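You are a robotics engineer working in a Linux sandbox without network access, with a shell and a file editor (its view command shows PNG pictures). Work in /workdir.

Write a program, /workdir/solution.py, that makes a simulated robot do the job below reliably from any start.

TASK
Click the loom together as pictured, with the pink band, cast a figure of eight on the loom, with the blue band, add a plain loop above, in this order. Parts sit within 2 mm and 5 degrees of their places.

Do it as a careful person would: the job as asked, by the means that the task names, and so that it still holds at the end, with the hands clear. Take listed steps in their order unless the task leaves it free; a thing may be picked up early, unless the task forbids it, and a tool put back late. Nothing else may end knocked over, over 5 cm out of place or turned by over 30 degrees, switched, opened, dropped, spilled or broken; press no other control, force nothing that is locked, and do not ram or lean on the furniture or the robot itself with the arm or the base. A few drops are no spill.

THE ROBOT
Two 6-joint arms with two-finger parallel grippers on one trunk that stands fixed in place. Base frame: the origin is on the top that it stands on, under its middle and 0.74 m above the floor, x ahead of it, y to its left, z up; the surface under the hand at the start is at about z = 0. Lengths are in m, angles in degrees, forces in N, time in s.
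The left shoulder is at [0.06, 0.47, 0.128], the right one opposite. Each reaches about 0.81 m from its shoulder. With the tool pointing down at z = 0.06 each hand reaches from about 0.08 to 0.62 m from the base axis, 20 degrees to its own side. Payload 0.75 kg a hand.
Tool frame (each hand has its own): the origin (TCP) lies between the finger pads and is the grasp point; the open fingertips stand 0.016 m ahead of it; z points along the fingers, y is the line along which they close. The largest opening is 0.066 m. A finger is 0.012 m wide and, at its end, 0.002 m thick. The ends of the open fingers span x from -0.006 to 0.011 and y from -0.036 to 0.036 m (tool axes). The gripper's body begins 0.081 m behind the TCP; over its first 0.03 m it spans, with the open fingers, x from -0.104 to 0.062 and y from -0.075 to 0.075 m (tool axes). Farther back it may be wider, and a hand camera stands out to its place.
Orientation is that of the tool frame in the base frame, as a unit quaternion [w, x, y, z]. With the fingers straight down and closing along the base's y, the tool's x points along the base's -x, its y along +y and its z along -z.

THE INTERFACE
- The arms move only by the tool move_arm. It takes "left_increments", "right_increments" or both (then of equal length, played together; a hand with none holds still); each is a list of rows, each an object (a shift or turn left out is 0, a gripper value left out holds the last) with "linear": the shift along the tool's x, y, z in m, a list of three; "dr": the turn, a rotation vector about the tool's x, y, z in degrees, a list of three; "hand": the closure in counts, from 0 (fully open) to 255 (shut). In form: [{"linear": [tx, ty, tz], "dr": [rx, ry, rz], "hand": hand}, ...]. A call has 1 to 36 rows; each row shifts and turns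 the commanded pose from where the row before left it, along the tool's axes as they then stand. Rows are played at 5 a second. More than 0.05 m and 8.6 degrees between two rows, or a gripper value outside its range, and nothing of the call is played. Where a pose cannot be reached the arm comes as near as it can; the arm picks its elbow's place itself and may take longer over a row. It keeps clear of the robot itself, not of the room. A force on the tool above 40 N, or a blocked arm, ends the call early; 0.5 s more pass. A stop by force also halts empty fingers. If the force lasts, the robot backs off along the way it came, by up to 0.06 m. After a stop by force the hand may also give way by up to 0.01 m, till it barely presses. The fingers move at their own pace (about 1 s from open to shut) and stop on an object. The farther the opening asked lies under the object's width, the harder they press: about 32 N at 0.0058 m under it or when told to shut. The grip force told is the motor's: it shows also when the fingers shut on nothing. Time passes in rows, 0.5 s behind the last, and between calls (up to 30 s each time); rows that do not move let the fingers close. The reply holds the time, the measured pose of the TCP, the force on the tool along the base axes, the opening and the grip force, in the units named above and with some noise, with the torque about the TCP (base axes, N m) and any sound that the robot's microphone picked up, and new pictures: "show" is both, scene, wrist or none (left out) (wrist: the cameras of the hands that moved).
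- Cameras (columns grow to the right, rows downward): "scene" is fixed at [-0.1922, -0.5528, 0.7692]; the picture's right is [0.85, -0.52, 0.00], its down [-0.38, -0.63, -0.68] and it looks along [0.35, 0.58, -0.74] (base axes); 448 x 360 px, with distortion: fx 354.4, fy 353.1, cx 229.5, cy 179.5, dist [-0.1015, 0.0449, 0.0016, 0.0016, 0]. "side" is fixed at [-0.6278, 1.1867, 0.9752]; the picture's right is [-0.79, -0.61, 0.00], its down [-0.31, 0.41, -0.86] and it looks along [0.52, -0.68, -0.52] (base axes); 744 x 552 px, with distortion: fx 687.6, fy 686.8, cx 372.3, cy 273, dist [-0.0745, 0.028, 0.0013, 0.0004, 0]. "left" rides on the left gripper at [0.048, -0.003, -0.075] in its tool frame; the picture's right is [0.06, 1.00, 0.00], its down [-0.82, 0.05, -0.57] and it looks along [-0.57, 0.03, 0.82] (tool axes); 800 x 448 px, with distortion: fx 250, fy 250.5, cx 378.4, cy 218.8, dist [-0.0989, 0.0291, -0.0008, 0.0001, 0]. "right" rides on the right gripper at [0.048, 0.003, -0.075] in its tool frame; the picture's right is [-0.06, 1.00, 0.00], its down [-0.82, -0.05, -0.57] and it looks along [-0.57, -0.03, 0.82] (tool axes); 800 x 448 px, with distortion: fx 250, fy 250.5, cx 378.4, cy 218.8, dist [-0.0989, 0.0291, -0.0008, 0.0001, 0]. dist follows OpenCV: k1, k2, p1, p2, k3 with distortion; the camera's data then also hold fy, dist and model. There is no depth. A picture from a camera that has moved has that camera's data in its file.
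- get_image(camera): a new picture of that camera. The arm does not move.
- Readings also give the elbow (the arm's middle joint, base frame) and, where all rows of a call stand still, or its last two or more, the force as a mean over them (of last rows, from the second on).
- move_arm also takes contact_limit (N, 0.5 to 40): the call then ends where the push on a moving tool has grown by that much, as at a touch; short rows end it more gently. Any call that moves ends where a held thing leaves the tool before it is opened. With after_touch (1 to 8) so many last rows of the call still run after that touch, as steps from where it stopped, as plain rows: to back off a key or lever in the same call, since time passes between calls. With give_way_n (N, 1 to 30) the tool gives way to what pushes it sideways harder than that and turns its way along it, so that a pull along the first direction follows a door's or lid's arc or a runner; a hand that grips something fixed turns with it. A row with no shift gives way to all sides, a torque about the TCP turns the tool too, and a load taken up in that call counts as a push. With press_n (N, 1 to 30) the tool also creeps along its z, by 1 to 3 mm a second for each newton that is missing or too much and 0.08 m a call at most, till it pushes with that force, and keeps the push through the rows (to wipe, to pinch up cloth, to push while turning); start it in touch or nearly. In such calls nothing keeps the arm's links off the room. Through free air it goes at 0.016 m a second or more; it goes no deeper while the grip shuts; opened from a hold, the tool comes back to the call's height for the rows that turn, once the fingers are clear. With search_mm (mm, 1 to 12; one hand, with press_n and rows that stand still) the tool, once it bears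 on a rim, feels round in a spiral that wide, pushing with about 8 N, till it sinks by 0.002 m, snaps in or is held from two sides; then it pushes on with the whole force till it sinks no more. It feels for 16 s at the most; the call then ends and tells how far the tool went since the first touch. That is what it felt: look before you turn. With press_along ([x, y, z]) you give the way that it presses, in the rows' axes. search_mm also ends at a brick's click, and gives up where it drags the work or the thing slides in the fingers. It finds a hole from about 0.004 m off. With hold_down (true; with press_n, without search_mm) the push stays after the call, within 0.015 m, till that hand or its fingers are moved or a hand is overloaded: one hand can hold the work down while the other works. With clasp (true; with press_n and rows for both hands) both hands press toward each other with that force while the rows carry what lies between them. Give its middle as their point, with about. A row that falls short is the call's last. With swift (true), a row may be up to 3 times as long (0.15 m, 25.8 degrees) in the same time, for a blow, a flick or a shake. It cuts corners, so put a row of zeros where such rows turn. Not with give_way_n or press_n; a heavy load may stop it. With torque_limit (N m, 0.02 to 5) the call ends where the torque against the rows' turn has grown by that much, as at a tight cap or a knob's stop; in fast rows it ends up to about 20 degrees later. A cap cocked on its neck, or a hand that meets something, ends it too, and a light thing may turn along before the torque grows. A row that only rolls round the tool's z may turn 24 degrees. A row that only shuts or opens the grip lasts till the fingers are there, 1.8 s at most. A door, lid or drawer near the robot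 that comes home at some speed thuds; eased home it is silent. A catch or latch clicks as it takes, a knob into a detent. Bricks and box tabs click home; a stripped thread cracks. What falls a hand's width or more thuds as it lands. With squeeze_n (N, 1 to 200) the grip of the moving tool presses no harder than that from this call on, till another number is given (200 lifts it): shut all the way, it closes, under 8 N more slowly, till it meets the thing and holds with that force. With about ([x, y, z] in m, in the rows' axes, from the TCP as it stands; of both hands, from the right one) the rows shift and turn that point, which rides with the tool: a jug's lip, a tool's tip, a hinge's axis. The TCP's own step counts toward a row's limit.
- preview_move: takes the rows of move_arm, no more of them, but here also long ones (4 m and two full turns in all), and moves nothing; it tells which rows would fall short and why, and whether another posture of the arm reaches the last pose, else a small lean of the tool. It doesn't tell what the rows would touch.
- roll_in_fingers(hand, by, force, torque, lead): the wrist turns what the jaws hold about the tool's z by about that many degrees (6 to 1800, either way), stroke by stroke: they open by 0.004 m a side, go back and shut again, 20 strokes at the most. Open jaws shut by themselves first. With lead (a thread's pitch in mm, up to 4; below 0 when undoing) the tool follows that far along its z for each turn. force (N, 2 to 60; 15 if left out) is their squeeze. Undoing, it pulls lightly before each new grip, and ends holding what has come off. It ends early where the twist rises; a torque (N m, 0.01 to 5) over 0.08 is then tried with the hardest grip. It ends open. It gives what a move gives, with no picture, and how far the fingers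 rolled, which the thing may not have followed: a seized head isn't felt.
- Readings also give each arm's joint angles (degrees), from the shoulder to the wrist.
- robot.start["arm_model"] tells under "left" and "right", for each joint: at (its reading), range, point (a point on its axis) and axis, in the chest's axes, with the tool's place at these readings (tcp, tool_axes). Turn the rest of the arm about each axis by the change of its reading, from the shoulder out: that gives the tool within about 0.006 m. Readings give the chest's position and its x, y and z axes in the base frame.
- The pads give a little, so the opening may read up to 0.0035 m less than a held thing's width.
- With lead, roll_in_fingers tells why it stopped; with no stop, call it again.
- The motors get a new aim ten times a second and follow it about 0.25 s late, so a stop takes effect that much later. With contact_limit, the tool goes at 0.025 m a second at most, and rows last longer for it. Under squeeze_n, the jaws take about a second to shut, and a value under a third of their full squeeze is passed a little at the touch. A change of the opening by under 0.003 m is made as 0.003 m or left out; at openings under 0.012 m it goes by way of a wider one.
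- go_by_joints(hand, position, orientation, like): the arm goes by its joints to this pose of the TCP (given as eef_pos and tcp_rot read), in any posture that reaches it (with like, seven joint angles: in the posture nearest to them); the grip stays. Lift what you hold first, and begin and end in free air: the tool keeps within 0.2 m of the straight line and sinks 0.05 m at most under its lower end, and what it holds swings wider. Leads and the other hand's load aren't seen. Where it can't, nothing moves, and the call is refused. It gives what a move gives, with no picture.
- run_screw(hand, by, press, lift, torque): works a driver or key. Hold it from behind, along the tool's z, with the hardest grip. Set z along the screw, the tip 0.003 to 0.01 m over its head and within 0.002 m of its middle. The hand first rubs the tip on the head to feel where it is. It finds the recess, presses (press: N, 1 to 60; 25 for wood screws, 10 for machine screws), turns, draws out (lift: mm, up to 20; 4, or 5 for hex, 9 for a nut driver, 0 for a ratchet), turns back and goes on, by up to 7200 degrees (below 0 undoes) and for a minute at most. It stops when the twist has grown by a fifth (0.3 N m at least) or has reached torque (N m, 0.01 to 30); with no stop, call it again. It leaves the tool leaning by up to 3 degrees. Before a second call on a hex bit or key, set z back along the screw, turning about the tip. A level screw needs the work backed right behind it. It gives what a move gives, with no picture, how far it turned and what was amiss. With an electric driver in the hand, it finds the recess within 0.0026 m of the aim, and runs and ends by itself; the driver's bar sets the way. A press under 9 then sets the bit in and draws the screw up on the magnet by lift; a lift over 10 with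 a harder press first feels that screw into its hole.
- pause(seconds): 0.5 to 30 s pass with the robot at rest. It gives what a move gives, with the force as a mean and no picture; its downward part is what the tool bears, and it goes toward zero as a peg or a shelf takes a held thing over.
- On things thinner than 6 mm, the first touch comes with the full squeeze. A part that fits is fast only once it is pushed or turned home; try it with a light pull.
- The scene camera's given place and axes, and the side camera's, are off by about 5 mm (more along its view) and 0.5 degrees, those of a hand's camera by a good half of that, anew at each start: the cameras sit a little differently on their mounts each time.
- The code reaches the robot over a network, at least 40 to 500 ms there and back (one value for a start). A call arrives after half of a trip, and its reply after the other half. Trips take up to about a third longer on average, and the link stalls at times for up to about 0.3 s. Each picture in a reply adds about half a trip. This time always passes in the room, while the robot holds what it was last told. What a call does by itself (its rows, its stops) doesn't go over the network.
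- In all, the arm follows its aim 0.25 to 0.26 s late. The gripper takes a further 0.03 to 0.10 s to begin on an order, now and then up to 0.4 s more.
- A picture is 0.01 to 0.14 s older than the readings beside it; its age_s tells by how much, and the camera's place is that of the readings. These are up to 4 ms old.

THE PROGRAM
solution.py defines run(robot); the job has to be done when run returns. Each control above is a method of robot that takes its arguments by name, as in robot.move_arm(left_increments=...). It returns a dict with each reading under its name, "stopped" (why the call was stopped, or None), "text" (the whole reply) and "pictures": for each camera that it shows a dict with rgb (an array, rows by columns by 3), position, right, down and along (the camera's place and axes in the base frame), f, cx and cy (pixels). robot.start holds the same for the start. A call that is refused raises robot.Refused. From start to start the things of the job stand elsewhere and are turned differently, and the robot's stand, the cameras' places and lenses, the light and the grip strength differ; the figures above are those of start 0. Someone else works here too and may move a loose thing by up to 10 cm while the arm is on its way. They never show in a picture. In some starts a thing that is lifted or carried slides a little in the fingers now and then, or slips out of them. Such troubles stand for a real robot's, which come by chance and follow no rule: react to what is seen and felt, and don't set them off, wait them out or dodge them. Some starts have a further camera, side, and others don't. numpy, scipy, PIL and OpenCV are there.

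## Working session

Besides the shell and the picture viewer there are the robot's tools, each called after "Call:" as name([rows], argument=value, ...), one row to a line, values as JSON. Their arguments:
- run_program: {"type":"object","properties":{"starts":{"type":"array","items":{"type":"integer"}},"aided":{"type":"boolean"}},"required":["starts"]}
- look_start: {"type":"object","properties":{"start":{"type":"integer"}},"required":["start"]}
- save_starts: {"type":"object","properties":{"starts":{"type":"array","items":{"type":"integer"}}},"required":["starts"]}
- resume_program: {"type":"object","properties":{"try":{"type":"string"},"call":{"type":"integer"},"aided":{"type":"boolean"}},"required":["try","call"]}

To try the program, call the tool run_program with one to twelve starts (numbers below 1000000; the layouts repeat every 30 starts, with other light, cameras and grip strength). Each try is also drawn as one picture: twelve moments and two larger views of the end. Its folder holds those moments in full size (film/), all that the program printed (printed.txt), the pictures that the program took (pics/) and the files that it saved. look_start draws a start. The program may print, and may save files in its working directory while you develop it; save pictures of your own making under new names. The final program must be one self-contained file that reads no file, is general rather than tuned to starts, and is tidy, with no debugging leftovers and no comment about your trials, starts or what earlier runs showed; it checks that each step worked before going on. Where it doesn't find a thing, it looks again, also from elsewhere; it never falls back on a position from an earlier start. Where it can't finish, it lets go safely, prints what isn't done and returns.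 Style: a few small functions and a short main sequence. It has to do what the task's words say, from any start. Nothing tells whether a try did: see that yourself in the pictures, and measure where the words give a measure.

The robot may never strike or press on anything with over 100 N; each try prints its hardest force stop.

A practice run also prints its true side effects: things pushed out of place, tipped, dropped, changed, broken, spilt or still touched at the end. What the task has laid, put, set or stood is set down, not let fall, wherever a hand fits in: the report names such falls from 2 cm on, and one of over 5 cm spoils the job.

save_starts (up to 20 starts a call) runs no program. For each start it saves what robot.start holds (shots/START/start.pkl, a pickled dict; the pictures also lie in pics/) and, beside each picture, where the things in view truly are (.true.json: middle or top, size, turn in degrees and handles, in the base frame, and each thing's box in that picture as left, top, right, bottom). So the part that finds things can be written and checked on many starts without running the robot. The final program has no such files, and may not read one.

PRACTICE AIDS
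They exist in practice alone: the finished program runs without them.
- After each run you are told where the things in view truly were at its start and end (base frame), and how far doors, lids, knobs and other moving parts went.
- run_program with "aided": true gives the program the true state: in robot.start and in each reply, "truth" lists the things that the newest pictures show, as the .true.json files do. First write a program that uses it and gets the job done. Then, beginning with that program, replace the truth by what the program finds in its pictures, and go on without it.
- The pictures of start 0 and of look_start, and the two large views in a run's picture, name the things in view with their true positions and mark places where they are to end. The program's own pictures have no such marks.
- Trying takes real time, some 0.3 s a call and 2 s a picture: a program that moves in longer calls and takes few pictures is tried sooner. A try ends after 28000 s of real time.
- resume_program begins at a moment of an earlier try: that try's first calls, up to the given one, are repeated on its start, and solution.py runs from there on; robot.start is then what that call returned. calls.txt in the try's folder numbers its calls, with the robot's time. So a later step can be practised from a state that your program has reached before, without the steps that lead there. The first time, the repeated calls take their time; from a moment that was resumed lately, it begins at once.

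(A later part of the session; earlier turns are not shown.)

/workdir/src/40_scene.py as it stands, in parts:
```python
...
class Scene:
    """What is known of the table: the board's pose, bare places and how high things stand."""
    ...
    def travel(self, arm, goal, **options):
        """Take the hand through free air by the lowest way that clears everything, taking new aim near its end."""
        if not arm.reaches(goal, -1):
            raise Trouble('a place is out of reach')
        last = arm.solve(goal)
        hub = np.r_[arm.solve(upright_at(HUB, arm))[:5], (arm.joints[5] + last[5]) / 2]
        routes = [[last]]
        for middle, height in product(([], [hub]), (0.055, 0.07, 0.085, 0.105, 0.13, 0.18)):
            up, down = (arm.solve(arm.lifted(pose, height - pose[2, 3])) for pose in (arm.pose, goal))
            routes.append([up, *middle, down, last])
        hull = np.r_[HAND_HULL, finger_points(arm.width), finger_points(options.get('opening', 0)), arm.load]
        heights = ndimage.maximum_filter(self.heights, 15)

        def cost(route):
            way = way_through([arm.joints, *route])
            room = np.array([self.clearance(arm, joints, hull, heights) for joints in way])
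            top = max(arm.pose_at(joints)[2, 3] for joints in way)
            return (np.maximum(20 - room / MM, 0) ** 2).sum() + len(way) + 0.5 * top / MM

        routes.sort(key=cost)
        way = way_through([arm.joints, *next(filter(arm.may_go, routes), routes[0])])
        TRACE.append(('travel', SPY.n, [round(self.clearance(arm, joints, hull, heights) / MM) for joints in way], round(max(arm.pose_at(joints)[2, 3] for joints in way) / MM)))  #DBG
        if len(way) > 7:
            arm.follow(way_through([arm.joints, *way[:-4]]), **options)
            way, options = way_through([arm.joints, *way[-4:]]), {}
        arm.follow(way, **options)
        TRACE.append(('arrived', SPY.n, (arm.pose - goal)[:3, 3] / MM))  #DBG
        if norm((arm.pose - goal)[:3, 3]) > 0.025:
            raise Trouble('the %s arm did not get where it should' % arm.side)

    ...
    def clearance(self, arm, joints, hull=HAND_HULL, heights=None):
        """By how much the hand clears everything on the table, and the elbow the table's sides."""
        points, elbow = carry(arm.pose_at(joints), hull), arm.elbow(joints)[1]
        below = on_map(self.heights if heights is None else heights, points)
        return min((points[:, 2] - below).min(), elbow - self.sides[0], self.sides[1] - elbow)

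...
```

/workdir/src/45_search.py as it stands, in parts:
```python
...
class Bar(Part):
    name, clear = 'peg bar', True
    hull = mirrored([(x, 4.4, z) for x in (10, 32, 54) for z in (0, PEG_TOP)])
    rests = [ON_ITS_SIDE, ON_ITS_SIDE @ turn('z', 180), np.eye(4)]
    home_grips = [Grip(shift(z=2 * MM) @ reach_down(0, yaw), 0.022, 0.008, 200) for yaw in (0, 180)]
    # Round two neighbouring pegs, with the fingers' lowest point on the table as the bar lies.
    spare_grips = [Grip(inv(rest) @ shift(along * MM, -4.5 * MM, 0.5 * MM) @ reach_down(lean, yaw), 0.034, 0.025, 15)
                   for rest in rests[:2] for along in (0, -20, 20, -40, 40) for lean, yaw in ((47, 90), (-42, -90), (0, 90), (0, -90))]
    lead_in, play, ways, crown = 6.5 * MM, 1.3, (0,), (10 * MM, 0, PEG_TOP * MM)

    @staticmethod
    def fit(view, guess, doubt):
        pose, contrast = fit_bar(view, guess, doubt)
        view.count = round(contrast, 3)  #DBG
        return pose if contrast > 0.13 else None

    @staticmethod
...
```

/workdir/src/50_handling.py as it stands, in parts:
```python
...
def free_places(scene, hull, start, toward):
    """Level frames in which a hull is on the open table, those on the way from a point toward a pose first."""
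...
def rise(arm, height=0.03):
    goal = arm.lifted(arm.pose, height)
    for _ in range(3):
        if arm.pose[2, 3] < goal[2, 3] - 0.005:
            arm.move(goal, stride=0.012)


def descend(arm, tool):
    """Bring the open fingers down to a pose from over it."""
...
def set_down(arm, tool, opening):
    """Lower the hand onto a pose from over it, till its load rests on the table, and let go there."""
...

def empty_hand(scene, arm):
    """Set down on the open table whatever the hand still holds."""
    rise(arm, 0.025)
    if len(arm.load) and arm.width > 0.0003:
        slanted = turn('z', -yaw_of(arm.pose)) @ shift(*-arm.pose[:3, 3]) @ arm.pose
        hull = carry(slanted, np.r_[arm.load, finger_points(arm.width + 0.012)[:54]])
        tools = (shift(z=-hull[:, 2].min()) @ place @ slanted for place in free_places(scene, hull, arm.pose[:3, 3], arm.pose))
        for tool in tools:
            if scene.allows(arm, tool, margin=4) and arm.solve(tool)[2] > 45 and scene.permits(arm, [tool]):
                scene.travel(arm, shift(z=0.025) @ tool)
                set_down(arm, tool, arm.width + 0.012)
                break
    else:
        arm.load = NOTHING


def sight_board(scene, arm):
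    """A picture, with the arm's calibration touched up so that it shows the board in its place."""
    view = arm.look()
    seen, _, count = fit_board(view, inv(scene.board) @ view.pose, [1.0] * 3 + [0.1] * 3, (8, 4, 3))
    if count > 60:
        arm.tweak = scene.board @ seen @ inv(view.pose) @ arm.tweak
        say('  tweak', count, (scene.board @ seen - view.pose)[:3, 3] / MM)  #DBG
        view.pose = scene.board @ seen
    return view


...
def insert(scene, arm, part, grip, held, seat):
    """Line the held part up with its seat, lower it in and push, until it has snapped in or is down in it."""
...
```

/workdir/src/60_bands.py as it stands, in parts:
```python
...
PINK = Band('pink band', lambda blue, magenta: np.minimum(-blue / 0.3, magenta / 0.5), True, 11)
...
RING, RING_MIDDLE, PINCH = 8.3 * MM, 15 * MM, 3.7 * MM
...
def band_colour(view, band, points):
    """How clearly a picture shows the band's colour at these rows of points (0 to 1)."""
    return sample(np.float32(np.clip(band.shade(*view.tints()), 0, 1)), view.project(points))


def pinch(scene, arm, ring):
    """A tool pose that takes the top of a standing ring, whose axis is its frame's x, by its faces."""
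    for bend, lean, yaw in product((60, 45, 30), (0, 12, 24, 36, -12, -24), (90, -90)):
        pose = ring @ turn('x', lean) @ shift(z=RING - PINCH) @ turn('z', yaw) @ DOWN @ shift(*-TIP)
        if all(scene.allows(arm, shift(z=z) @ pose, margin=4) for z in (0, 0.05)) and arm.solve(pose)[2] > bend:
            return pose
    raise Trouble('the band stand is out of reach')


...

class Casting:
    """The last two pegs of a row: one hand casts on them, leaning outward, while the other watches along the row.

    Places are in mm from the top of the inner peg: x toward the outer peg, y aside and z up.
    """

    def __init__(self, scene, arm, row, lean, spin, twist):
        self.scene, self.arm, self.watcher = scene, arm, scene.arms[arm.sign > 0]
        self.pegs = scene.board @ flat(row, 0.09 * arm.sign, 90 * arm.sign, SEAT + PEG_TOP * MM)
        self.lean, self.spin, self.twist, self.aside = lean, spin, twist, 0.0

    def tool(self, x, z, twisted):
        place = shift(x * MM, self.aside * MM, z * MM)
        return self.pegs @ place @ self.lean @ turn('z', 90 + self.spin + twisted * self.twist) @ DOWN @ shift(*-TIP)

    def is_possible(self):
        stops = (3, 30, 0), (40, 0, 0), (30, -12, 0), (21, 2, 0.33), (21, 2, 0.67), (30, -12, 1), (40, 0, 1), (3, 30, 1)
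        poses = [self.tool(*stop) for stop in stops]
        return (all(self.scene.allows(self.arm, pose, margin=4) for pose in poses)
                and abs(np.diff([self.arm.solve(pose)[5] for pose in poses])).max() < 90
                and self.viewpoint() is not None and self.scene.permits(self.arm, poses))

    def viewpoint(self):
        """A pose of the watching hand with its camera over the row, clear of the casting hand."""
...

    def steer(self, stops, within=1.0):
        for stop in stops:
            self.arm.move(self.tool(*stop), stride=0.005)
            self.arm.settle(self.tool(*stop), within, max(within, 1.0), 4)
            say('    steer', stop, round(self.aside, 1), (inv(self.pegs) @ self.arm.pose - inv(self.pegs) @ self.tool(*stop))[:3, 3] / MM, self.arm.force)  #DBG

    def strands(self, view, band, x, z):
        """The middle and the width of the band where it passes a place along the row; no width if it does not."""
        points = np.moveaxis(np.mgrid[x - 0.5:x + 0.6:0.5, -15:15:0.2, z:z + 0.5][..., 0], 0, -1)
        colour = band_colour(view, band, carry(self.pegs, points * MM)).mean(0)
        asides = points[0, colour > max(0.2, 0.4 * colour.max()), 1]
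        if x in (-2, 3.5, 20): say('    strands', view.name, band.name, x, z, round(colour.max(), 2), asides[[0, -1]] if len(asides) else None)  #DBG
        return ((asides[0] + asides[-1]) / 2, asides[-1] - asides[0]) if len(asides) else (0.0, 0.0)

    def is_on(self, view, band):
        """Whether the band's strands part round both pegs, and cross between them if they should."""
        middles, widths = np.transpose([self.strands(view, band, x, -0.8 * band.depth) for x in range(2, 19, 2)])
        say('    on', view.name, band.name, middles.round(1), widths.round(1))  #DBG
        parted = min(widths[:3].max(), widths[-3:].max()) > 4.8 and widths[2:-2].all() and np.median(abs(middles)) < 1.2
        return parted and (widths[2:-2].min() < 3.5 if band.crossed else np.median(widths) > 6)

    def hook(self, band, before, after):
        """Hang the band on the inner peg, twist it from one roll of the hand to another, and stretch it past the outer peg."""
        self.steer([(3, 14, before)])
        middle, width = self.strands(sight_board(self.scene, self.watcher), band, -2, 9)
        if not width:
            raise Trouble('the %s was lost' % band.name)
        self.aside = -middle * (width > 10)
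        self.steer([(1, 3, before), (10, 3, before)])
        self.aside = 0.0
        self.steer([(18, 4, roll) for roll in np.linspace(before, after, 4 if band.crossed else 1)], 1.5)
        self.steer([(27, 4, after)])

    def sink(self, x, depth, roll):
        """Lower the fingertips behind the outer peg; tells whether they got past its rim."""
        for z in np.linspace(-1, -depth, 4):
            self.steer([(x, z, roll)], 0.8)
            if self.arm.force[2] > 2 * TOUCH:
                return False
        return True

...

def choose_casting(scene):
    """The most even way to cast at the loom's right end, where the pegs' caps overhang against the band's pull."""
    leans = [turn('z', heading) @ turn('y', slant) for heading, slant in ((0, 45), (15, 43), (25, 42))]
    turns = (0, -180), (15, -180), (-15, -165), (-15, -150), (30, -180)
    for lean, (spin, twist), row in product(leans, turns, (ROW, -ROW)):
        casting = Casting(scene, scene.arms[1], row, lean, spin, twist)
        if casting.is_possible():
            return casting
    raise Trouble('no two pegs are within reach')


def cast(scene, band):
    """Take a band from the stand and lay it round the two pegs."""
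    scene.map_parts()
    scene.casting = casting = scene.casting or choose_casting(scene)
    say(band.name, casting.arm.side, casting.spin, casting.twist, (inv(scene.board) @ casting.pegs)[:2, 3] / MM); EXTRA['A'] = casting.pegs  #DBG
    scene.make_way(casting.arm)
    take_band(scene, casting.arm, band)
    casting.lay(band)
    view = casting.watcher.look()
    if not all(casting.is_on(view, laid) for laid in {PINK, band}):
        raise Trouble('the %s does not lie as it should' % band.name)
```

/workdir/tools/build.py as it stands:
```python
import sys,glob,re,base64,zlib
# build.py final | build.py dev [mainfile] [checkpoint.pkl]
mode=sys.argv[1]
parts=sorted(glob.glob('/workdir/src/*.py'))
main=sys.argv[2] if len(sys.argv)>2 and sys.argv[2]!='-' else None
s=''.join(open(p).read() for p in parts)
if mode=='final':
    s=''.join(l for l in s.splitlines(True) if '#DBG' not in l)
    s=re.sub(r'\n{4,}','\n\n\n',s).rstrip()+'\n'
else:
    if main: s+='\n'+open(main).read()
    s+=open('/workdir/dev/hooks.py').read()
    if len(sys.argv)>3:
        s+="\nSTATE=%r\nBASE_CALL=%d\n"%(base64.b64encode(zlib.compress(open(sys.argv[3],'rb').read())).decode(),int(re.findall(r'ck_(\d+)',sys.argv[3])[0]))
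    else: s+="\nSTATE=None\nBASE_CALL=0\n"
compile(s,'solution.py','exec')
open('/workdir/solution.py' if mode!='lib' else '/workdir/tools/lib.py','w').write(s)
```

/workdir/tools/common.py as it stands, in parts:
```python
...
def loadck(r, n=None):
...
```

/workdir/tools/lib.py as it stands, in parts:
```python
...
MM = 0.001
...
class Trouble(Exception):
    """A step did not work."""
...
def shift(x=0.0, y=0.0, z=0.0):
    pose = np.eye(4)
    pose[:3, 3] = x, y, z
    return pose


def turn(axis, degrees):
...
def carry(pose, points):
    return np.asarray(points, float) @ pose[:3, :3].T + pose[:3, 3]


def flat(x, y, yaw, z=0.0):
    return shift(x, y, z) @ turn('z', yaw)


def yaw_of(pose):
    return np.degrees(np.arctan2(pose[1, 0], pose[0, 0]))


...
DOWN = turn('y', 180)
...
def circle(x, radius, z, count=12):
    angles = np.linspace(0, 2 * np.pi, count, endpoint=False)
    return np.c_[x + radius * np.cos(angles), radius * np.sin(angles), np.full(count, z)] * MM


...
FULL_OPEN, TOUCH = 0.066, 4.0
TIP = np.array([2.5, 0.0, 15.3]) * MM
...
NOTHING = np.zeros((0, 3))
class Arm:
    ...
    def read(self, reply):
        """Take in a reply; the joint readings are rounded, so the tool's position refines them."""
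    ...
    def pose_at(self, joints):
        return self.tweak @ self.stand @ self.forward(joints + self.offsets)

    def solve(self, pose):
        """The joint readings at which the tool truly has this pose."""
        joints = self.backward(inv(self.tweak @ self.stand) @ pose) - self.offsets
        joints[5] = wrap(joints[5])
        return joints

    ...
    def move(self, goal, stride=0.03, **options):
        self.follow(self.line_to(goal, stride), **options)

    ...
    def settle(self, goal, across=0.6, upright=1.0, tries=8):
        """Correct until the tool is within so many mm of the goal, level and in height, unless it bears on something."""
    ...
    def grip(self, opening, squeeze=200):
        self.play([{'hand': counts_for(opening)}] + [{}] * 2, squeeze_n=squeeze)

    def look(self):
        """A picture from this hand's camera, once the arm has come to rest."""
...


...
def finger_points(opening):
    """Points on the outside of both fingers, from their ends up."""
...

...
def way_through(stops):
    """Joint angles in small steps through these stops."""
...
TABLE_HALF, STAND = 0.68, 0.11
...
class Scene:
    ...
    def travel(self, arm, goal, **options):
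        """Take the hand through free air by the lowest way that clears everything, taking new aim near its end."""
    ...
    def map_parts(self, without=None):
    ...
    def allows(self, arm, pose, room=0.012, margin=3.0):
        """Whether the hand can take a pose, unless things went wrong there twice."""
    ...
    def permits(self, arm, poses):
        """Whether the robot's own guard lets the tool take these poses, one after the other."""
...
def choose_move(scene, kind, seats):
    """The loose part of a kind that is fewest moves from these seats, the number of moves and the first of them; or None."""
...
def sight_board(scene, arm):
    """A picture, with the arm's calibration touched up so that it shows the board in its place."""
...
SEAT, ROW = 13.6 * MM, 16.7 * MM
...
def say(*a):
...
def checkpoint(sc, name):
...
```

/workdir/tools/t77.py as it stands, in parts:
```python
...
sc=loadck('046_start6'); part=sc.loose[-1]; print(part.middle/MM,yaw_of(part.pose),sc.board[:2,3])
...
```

```bash
cd /workdir && cp -r src src_bak5 && python - <<'E'
import re
p='src/45_search.py'; s=open(p).read()
s=s.replace("""                   for rest in rests[:2] for along in (0, -20, 20, -40, 40) for lean, yaw in ((47, 90), (-42, -90), (0, 90), (0, -90))]
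""","""                   for rest in rests[:2] for slants in (((47, 90), (-42, -90), (0, 90), (0, -90)), ((-15, 90),))
                   for along in (0, -20, 20, -40, 40) for lean, yaw in slants]
""")
open(p,'w').write(s)
p='src/40_scene.py'; s=open(p).read()
old=s[s.index("        heights = ndimage.maximum_filter(self.heights, 15)\n"):s.index("        routes.sort(key=cost)")]
new='''        heights = ndimage.maximum_filter(self.heights, 15)

        def cost(route):
            way = way_through([arm.joints, *route])
            beside, room = np.transpose([[self.clearance(arm, joints, hull, tops) for tops in (heights, self.heights)] for joints in way]) / MM
            top = max(arm.pose_at(joints)[2, 3] for joints in way)
            return (np.clip(20 - beside, 0, 30) ** 2 + 10 * np.clip(-room, 0, 30) ** 2).sum() + len(way) + 0.5 * top / MM

'''
s=s.replace(old,new)
open(p,'w').write(s)
E
python tools/build.py lib >/dev/null; cat >> tools/t77.py <<'E'
Scene.permits=lambda *a: True
for a in sc.arms: a.tweak=np.eye(4)
import time
seats=[sc.board@flat(-ROW,-.06,-90,SEAT)]
for _ in range(4):
    t=time.time(); p,n,m=choose_move(sc,Bar,seats); print('PLAN',n,m[0].side,m[2][:2,3],time.time()-t); p.pose=m[2]
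    if n==1: break
E
python tools/t77.py | grep PLAN; python tools/t77.py | tail -8 | head -5
```

```text
PLAN 3 left [0.36 0.14] 0.5074880123138428
PLAN 2 left [0.35 0.13] 0.2671959400177002
PLAN 1 left [ 0.22 -0.04] 0.003891468048095703
[0.41 0.17 0.01] [ 0.26  0.   -0.97] [1.  0.  0.3] [  46.   24.  100.  -15.   46. -122.] [60, 102] 0
[0.41 0.15 0.01] [ 0.26  0.   -0.97] [1.  0.  0.3] [  48.   26.   96.  -15.   48. -121.] [60, 100] 0
[0.41 0.19 0.01] [ 0.26  0.   -0.97] [1.  0.  0.3] [  44.   22.  104.  -15.   44. -124.] [64, 102] 0
[0.41 0.13 0.01] [ 0.26  0.   -0.97] [1.  0.  0.3] [  49.   29.   92.  -14.   50. -120.] [64, 100] 0
[0.41 0.21 0.01] [ 0.26  0.   -0.97] [1.  0.  0.3] [  42.   20.  107.  -14.   43. -126.] [64, 107] 0
```

```bash
cd /workdir && python - <<'E'
p='src/50_handling.py'; s=open(p).read()
old=s[s.index("def empty_hand(scene, arm):"):s.index("def sight_board")]
new='''def set_aside(scene, arm):
    """Set the hand's load down on the nearest open table, at the slant that it has."""
    slanted = turn('z', -yaw_of(arm.pose)) @ shift(*-arm.pose[:3, 3]) @ arm.pose
    hull = carry(slanted, np.r_[arm.load, finger_points(arm.width + 0.012)[:54]])
    for place in free_places(scene, hull, arm.pose[:3, 3], arm.pose):
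        tool = shift(z=-hull[:, 2].min()) @ place @ slanted
        if scene.allows(arm, tool, margin=4) and arm.solve(tool)[2] > 45 and scene.permits(arm, [tool]):
            scene.travel(arm, shift(z=0.025) @ tool)
            return set_down(arm, tool, arm.width + 0.012)
    raise Trouble('there is no room on the table')


def empty_hand(scene, arm):
    """Lift the hand clear and put down whatever it still holds, which may slip on the way."""
    for _ in range(4):
        with suppress(Trouble):
            rise(arm, 0.025)
            if len(arm.load) and arm.width > 0.0003:
                set_aside(scene, arm)
            arm.load = NOTHING
            return


'''
s=s.replace(old,new)
open(p,'w').write(s)

p='src/60_bands.py'; s=open(p).read()
old=s[s.index("def pinch("):s.index("class Casting:")]
new='''def pinch(scene, arm, ring, yaws=(90, -90), heights=(0, 0.05)):
    """A tool pose at the top of a standing ring, whose axis is its frame's x; with these yaws it takes the ring by its faces."""
    for bend, lean, yaw in product((60, 45, 30), (0, 12, 24, 36, -12, -24), yaws):
        pose = ring @ turn('x', lean) @ shift(z=RING - PINCH) @ turn('z', yaw) @ DOWN @ shift(*-TIP)
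        if all(scene.allows(arm, shift(z=z) @ pose, margin=4) for z in heights) and arm.solve(pose)[2] > bend:
            return shift(z=heights[0]) @ pose
    raise Trouble('the band stand is out of reach')


def find_ring(view, band, ring, along):
    """The frame of the ring whose upper half a picture shows in the stand, up to so many mm along it from a guess."""
    arc = carry(turn('y', 90), circle(0, 7.9, 0, 40)[10:31])
    places = np.mgrid[-5:5.1:0.25, -along:along + 0.1:0.5, :1].reshape(3, -1).T * MM
    scores = band_colour(view, band, carry(ring, places[:, None] + arc)).mean(1)
    say('  ring', view.name, round(scores.max(), 2), places[scores > 0.85 * scores.max()].mean(0) / MM)  #DBG
    if scores.max() < 0.15:
        raise Trouble('the %s is not in the stand' % band.name)
    return ring @ shift(*places[scores > 0.85 * scores.max()].mean(0))


def take_band(scene, arm, band):
    """Find a band in the stand by its colour, from its side and then edge on; pinch its top and lift it out."""
    ring = scene.board @ shift(STAND, 0, RING_MIDDLE)
    for yaws, height, along in (((180, 0), 0.045, 45), ((90, -90), 0.025, 0)):
        scene.travel(arm, pinch(scene, arm, ring, yaws, [height]), opening=0.03)
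        ring = find_ring(arm.look(), band, ring, along)
    arm.grip(0.014)
    descend(arm, pinch(scene, arm, ring))
    arm.grip(0)
    arm.load = TIP[None] + [0, 0, 2 * RING]
    rise(arm, 0.04)


'''
s=s.replace(old,new)
open(p,'w').write(s)
E
python tools/build.py lib >/dev/null; python - <<'E'
import sys; sys.path.insert(0,'/workdir/tools')
from common import *
print(carry(turn('y', 90), circle(0, 7.9, 0, 40)[10:31])[::5]/MM)
for s in (0,3,5,6,8,9,11,13,17,21):
    sc=loadck('046_start%d'%s); arm=sc.arms[1]; arm.tweak=np.eye(4); sc.map_parts()
    o=[]
    for y,yaws,h in ((0,(180,0),[.045]),(.026,(90,-90),[.025]),(.026,(90,-90),[0,.05]),(-.026,(90,-90),[.025]),(-.026,(90,-90),[0,.05])):
        ring=sc.board@shift(STAND,y,RING_MIDDLE)
        try:
            p=pinch(sc,arm,ring,yaws,h); o.append('%4d/%3d/J3 %d'%(round(yaw_of(inv(sc.board)@p@DOWN)),round(np.degrees(np.arcsin(p[1,2]))),arm.solve(p)[2]))
        except Trouble: o.append('none')
    print(s,sc.board[:2,3],o)
E
```

```text
[[ 0.    7.9  -0.  ]
 [-0.    5.59  5.59]
 [-0.    0.    7.9 ]
 [-0.   -5.59  5.59]
 [-0.   -7.9   0.  ]]
0 [ 0.18 -0.03] [' 180/  0/J3 72', '  90/  0/J3 64', '  90/  0/J3 66', '  90/  0/J3 80', '  90/  0/J3 82']
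3 [ 0.29 -0.13] [' 180/  0/J3 79', '  90/  0/J3 73', '  90/  0/J3 75', '  90/  0/J3 85', '  90/  0/J3 87']
5 [0.28 0.02] [' 180/ 24/J3 67', '  90/ 24/J3 59', '  90/ 24/J3 62', '  90/ 12/J3 61', '  90/ 12/J3 63']
6 [0.23 0.02] [' 180/ 12/J3 60', '  90/ 24/J3 68', '  90/ 24/J3 70', '  90/ 12/J3 69', '  90/ 12/J3 71']
8 [ 0.18 -0.13] [' 180/  0/J3 99', '  90/  0/J3 94', '  90/  0/J3 96', '  90/  0/J3 105', '  90/  0/J3 107']
9 [0.28 0.07] ['-180/ 36/J3 66', '  90/ 36/J3 58', '  90/ 36/J3 60', '  90/ 24/J3 60', '  90/ 24/J3 62']
11 [ 0.18 -0.03] [' 180/  0/J3 72', '  90/  0/J3 64', '  90/  0/J3 66', '  90/  0/J3 81', '  90/  0/J3 83']
13 [0.28 0.02] [' 180/ 24/J3 66', ' -90/ 24/J3 59', ' -90/ 24/J3 61', '  90/ 12/J3 59', '  90/ 12/J3 61']
17 [ 0.14 -0.08] [' 180/  0/J3 92', '  90/  0/J3 86', '  90/  0/J3 88', '  90/  0/J3 99', '  90/  0/J3 101']
21 [0.28 0.07] ['-180/ 36/J3 65', '  90/ 36/J3 56', '  90/ 36/J3 58', '  90/ 24/J3 59', '  90/ 24/J3 61']
```

```bash
cd /workdir && python - <<'E'
p='src/60_bands.py'; s=open(p).read()
old=s[s.index("    def steer(self"):s.index("def choose_casting")]
new='''    def steer(self, stops, within=1.0):
        for stop in stops:
            self.arm.move(self.tool(*stop), stride=0.005)
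            self.arm.settle(self.tool(*stop), within, max(within, 1.0), 4)
            say('    steer', np.round(stop, 1), (inv(self.pegs) @ self.arm.pose - inv(self.pegs) @ self.tool(*stop))[:3, 3] / MM, self.arm.force)  #DBG

    def sides(self, view, band, x, z):
        """How far the band reaches toward -y and toward +y where it passes a place along the row; zeros if it does not."""
        points = np.moveaxis(np.mgrid[x - 0.5:x + 0.6:0.5, -15:15:0.2, z:z + 0.5][..., 0], 0, -1)
        colour = band_colour(view, band, carry(self.pegs, points * MM)).mean(0)
        asides = points[0, colour > max(0.2, 0.4 * colour.max()), 1]
        if x in (-2, 3.5, 17, 20): say('    sides', view.name, band.name, x, z, round(colour.max(), 2), asides[[0, -1]] if len(asides) else None)  #DBG
        return asides[[0, -1]] * [-1, 1] if len(asides) else np.zeros(2)

    def centred(self, sides, lever):
        """Where aside the fingertips bring a band with these sides over the row, were they to move so many times as far as it."""
        return carry(inv(self.pegs) @ self.arm.pose, TIP)[1] / MM + lever * (sides[0] - sides[1]) / 2

    def is_hooked(self, view, band, z):
        """Whether the band passes round the inner peg, and crosses itself beyond it if it should."""
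        sides = np.array([self.sides(view, band, x, z) for x in range(4, 15, 2)])
        say('    hooked', view.name, band.name, z, -sides[:, 0], sides[:, 1])  #DBG
        if band.crossed:
            return sides[0].min() > 0.6 and 0 < sides.sum(1).min() < 3.5
        return sides[0].min() > 3.4 and np.median(sides.sum(1)) > 6

    def is_on(self, view, band):
        return self.is_hooked(view, band, -0.8 * band.depth) and self.sides(view, band, 17, -0.8 * band.depth).min() > 2.9

    def way_on(self, band, before, after):
        """The stops that hang the ring under the fingers on the inner peg, roll the hand and stretch it past the outer peg."""
        self.steer([(3, 0, 30, before), (3, 0, 14, before)])
        sides = self.sides(sight_board(self.scene, self.watcher), band, -2, 9)
        if not sides.any():
            raise Trouble('the %s was lost' % band.name)
        aside = self.centred(sides, 1) * (sides.sum() > 10)
        rolls = np.linspace(before, after, 4 if band.crossed else 1)
        return ([(3, aside, 14, before), (1, aside, 3, before), (10, aside / 2, 3, before)]
                + [(18, 0, 4, roll) for roll in rolls] + [(27, 0, 3.5, after)])

    def sink(self, x, y, depth, roll):
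        """Lower the fingertips behind the outer peg, swaying to work both strands off its cap; tells whether they got down."""
        for sway, z in ((0.4, -1), (0.4, -3), (-2.3, -3.5), (2.3, -5), (0, -depth / 2 - 3), (0, -depth)):
            self.steer([(x, y + sway, z, roll)], 0.8)
            if self.arm.force[2] > 2 * TOUCH:
                return False
        return True

    def lower(self, band, roll):
        """Centre the stretched band and lower it over the outer peg; tells whether it went round both."""
        x, bias = 27.0, 0.0
        for _ in range(4):
            view = self.watcher.look()
            if not (self.sides(view, band, 20, 2).any() and self.sides(view, band, 3.5, -3).any()):
                return False
            y = self.centred(self.sides(view, band, 20, 2), 1.35) + bias
            self.steer([(x, y + 0.4, 2.5, roll)], 0.7)
            if self.sink(x, y, band.depth, roll):
                view = self.watcher.look()
                sides = self.sides(view, band, 17, -0.8 * band.depth)
                if sides.min() > 3.1:
                    break
                bias += 0.7 * np.sign(sides[0] - sides[1])
            else:
                x += 1.5
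            self.steer([(x, y, 2.5, roll)])
        return self.is_on(view, band)

    def release(self, band, roll):
        """Open the fingers and draw them out of the band at its height, swaying so that it does not cling."""
        self.arm.grip(0.004)
        self.arm.load = NOTHING
        for x, y in ((31, 0), (33, 3), (35, -3), (40, 0)):
            self.watcher.look()  #DBG
            self.steer([(x, y, -band.depth, roll)], 2.0)
        self.watcher.look()  #DBG
        self.steer([(40, 0, 20, roll)], 3.0)

    def lay(self, band):
        """Cast the band that the hand holds, and let go of it; each new attempt starts from the hand's other roll."""
        self.scene.travel(self.arm, self.tool(3, 0, 30, 0))
        sight_board(self.scene, self.arm)
        self.scene.travel(self.watcher, self.viewpoint(), opening=FULL_OPEN)
        checkpoint(self.scene, 'band in hand')  #DBG
        for before in (0, 1) * 4:
            after = before ^ band.crossed
            stops = self.way_on(band, before, after)
            self.steer(stops[1:], 1.2)
            if self.lower(band, after):
                return self.release(band, after)
            self.steer([(27, 0, -1, after), *stops[::-1], (3, 0, 30, before)], 2.0)
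        raise Trouble('the %s did not go round the pegs' % band.name)


'''
s=s.replace(old,new)
s=s.replace('''        self.lean, self.spin, self.twist, self.aside = lean, spin, twist, 0.0

    def tool(self, x, z, twisted):
        place = shift(x * MM, self.aside * MM, z * MM)
''','''        self.lean, self.spin, self.twist = lean, spin, twist

    def tool(self, x, y, z, twisted):
        place = shift(x * MM, y * MM, z * MM)
''')
s=s.replace("        poses = [self.tool(*stop) for stop in stops]\n","        poses = [self.tool(x, 0, z, roll) for x, z, roll in stops]\n")
s=s.replace("stops = (3, 30, 0), (40, 0, 0), (30, -12, 0), (21, 2, 0.33), (21, 2, 0.67), (30, -12, 1), (40, 0, 1), (3, 30, 1)",
 "stops = (3, 30, 0), (40, 20, 0), (40, -12, 0), (21, 2, 0.33), (21, 2, 0.67), (40, -12, 1), (40, 20, 1), (3, 30, 1)")
s=s.replace('''    view = casting.watcher.look()
    if not all(casting.is_on(view, laid) for laid in {PINK, band}):
''','''    if not casting.is_on(casting.watcher.look(), band):
''')
open(p,'w').write(s)
E
cat dev/m17.py | head -30; cat tools/build.py
```

```text
def run(robot):
    scene = Scene(robot)
    for arm in scene.arms: scene.park(arm)
    for bx, by in ((0.185,-0.13),):
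        scene.board = flat(bx, by, 0); scene.sides = [side * max(TABLE_HALF + side * by, 0.62) for side in (-1, 1)]
        scene.fixed = np.clip(2 * (MAP[..., 0] - bx - 0.185), 0, 0.27)
        for ahead, corner in FITTINGS: enter_solid(scene.fixed, carry(scene.board @ shift(ahead), mirrored([corner])))
        for x, y, radius, top in FIXTURES: scene.fixed[np.hypot(MAP[..., 0] - x, abs(MAP[..., 1]) - y) < radius] = top
        scene.seated = [kind(scene.board @ seat) for _, _, kind, seat in JOB[:8]]; scene.map_parts(); o = []
        for forward, outward in product((15,20,25,30),(40,45,50)):
            o = []
            for (spin, twist), row in product(((0, -180), (15, -180), (-15, -180), (-15, -165), (-15, -150)), (ROW,)):
                n = SPY.n; c = Casting(scene, scene.arms[1], row, turn('z', forward) @ turn('y', outward), spin, twist); ok = c.is_possible()
                if ok or SPY.n > n: o.append('%s%d/%d' % ('' if ok else '!', c.spin, c.twist))
            print(bx, by, forward, outward, ' '.join(o))
import sys,glob,re,base64,zlib
# build.py final | build.py dev [mainfile] [checkpoint.pkl]
mode=sys.argv[1]
parts=sorted(glob.glob('/workdir/src/*.py'))
main=sys.argv[2] if len(sys.argv)>2 and sys.argv[2]!='-' else None
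s=''.join(open(p).read() for p in parts)
if mode=='final':
    s=''.join(l for l in s.splitlines(True) if '#DBG' not in l)
    s=re.sub(r'\n{4,}','\n\n\n',s).rstrip()+'\n'
else:
    if main: s+='\n'+open(main).read()
    s+=open('/workdir/dev/hooks.py').read()
    if len(sys.argv)>3:
        s+="\nSTATE=%r\nBASE_CALL=%d\n"%(base64.b64encode(zlib.compress(open(sys.argv[3],'rb').read())).decode(),int(re.findall(r'ck_(\d+)',sys.argv[3])[0]))
    else: s+="\nSTATE=None\nBASE_CALL=0\n"
compile(s,'solution.py','exec')
open('/workdir/solution.py' if mode!='lib' else '/workdir/tools/lib.py','w').write(s)
```

```bash
cd /workdir && python - <<'E'
p='src/60_bands.py'; s=open(p).read()
s=s.replace('''                if sides.min() > 3.1:
                    break
''','''                if sides.min() > 3.1:
                    return self.is_hooked(view, band, -0.8 * band.depth)
''')
s=s.replace('''            self.steer([(x, y, 2.5, roll)])
        return self.is_on(view, band)
''','''            self.steer([(x, y, 2.5, roll)])
        return False
''')
s=s.replace("self.steer([(27, 0, -1, after), *stops[::-1], (3, 0, 30, before)], 2.0)","self.steer(stops[::-1], 2.0)")
open(p,'w').write(s)
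E
cat tools/sum.py; python tools/build.py dev - && python tools/build.py lib && python -m pyflakes solution.py 2>/dev/null | head
```

```text
"""sum.py batch: short summary of each run"""
import sys,glob,os,re
for d in sorted(glob.glob('/workdir/runs/%s_*'%sys.argv[1]),key=lambda d:int(d.split('start')[1])):
    P=open(d+'/printed.txt').read().strip().split('\n') if os.path.exists(d+'/printed.txt') else []
    D=open(d+'/dbg.txt').read() if os.path.exists(d+'/dbg.txt') else ''
    print('==',os.path.basename(d),'moves',len(re.findall(r'^(?:peg bar|cross piece) \d',D,re.M)),'seated',D.count('seated True'),'lands',D.count('landed'),'across',D.count(' across'),'search',D.count(' search'),'hooks',D.count('band -2 9'),P[-1] if P else '')
    for l in P[:-1][-9:]: print('    ',re.sub(r'; the commanded pose.*','',l)[:170])
```

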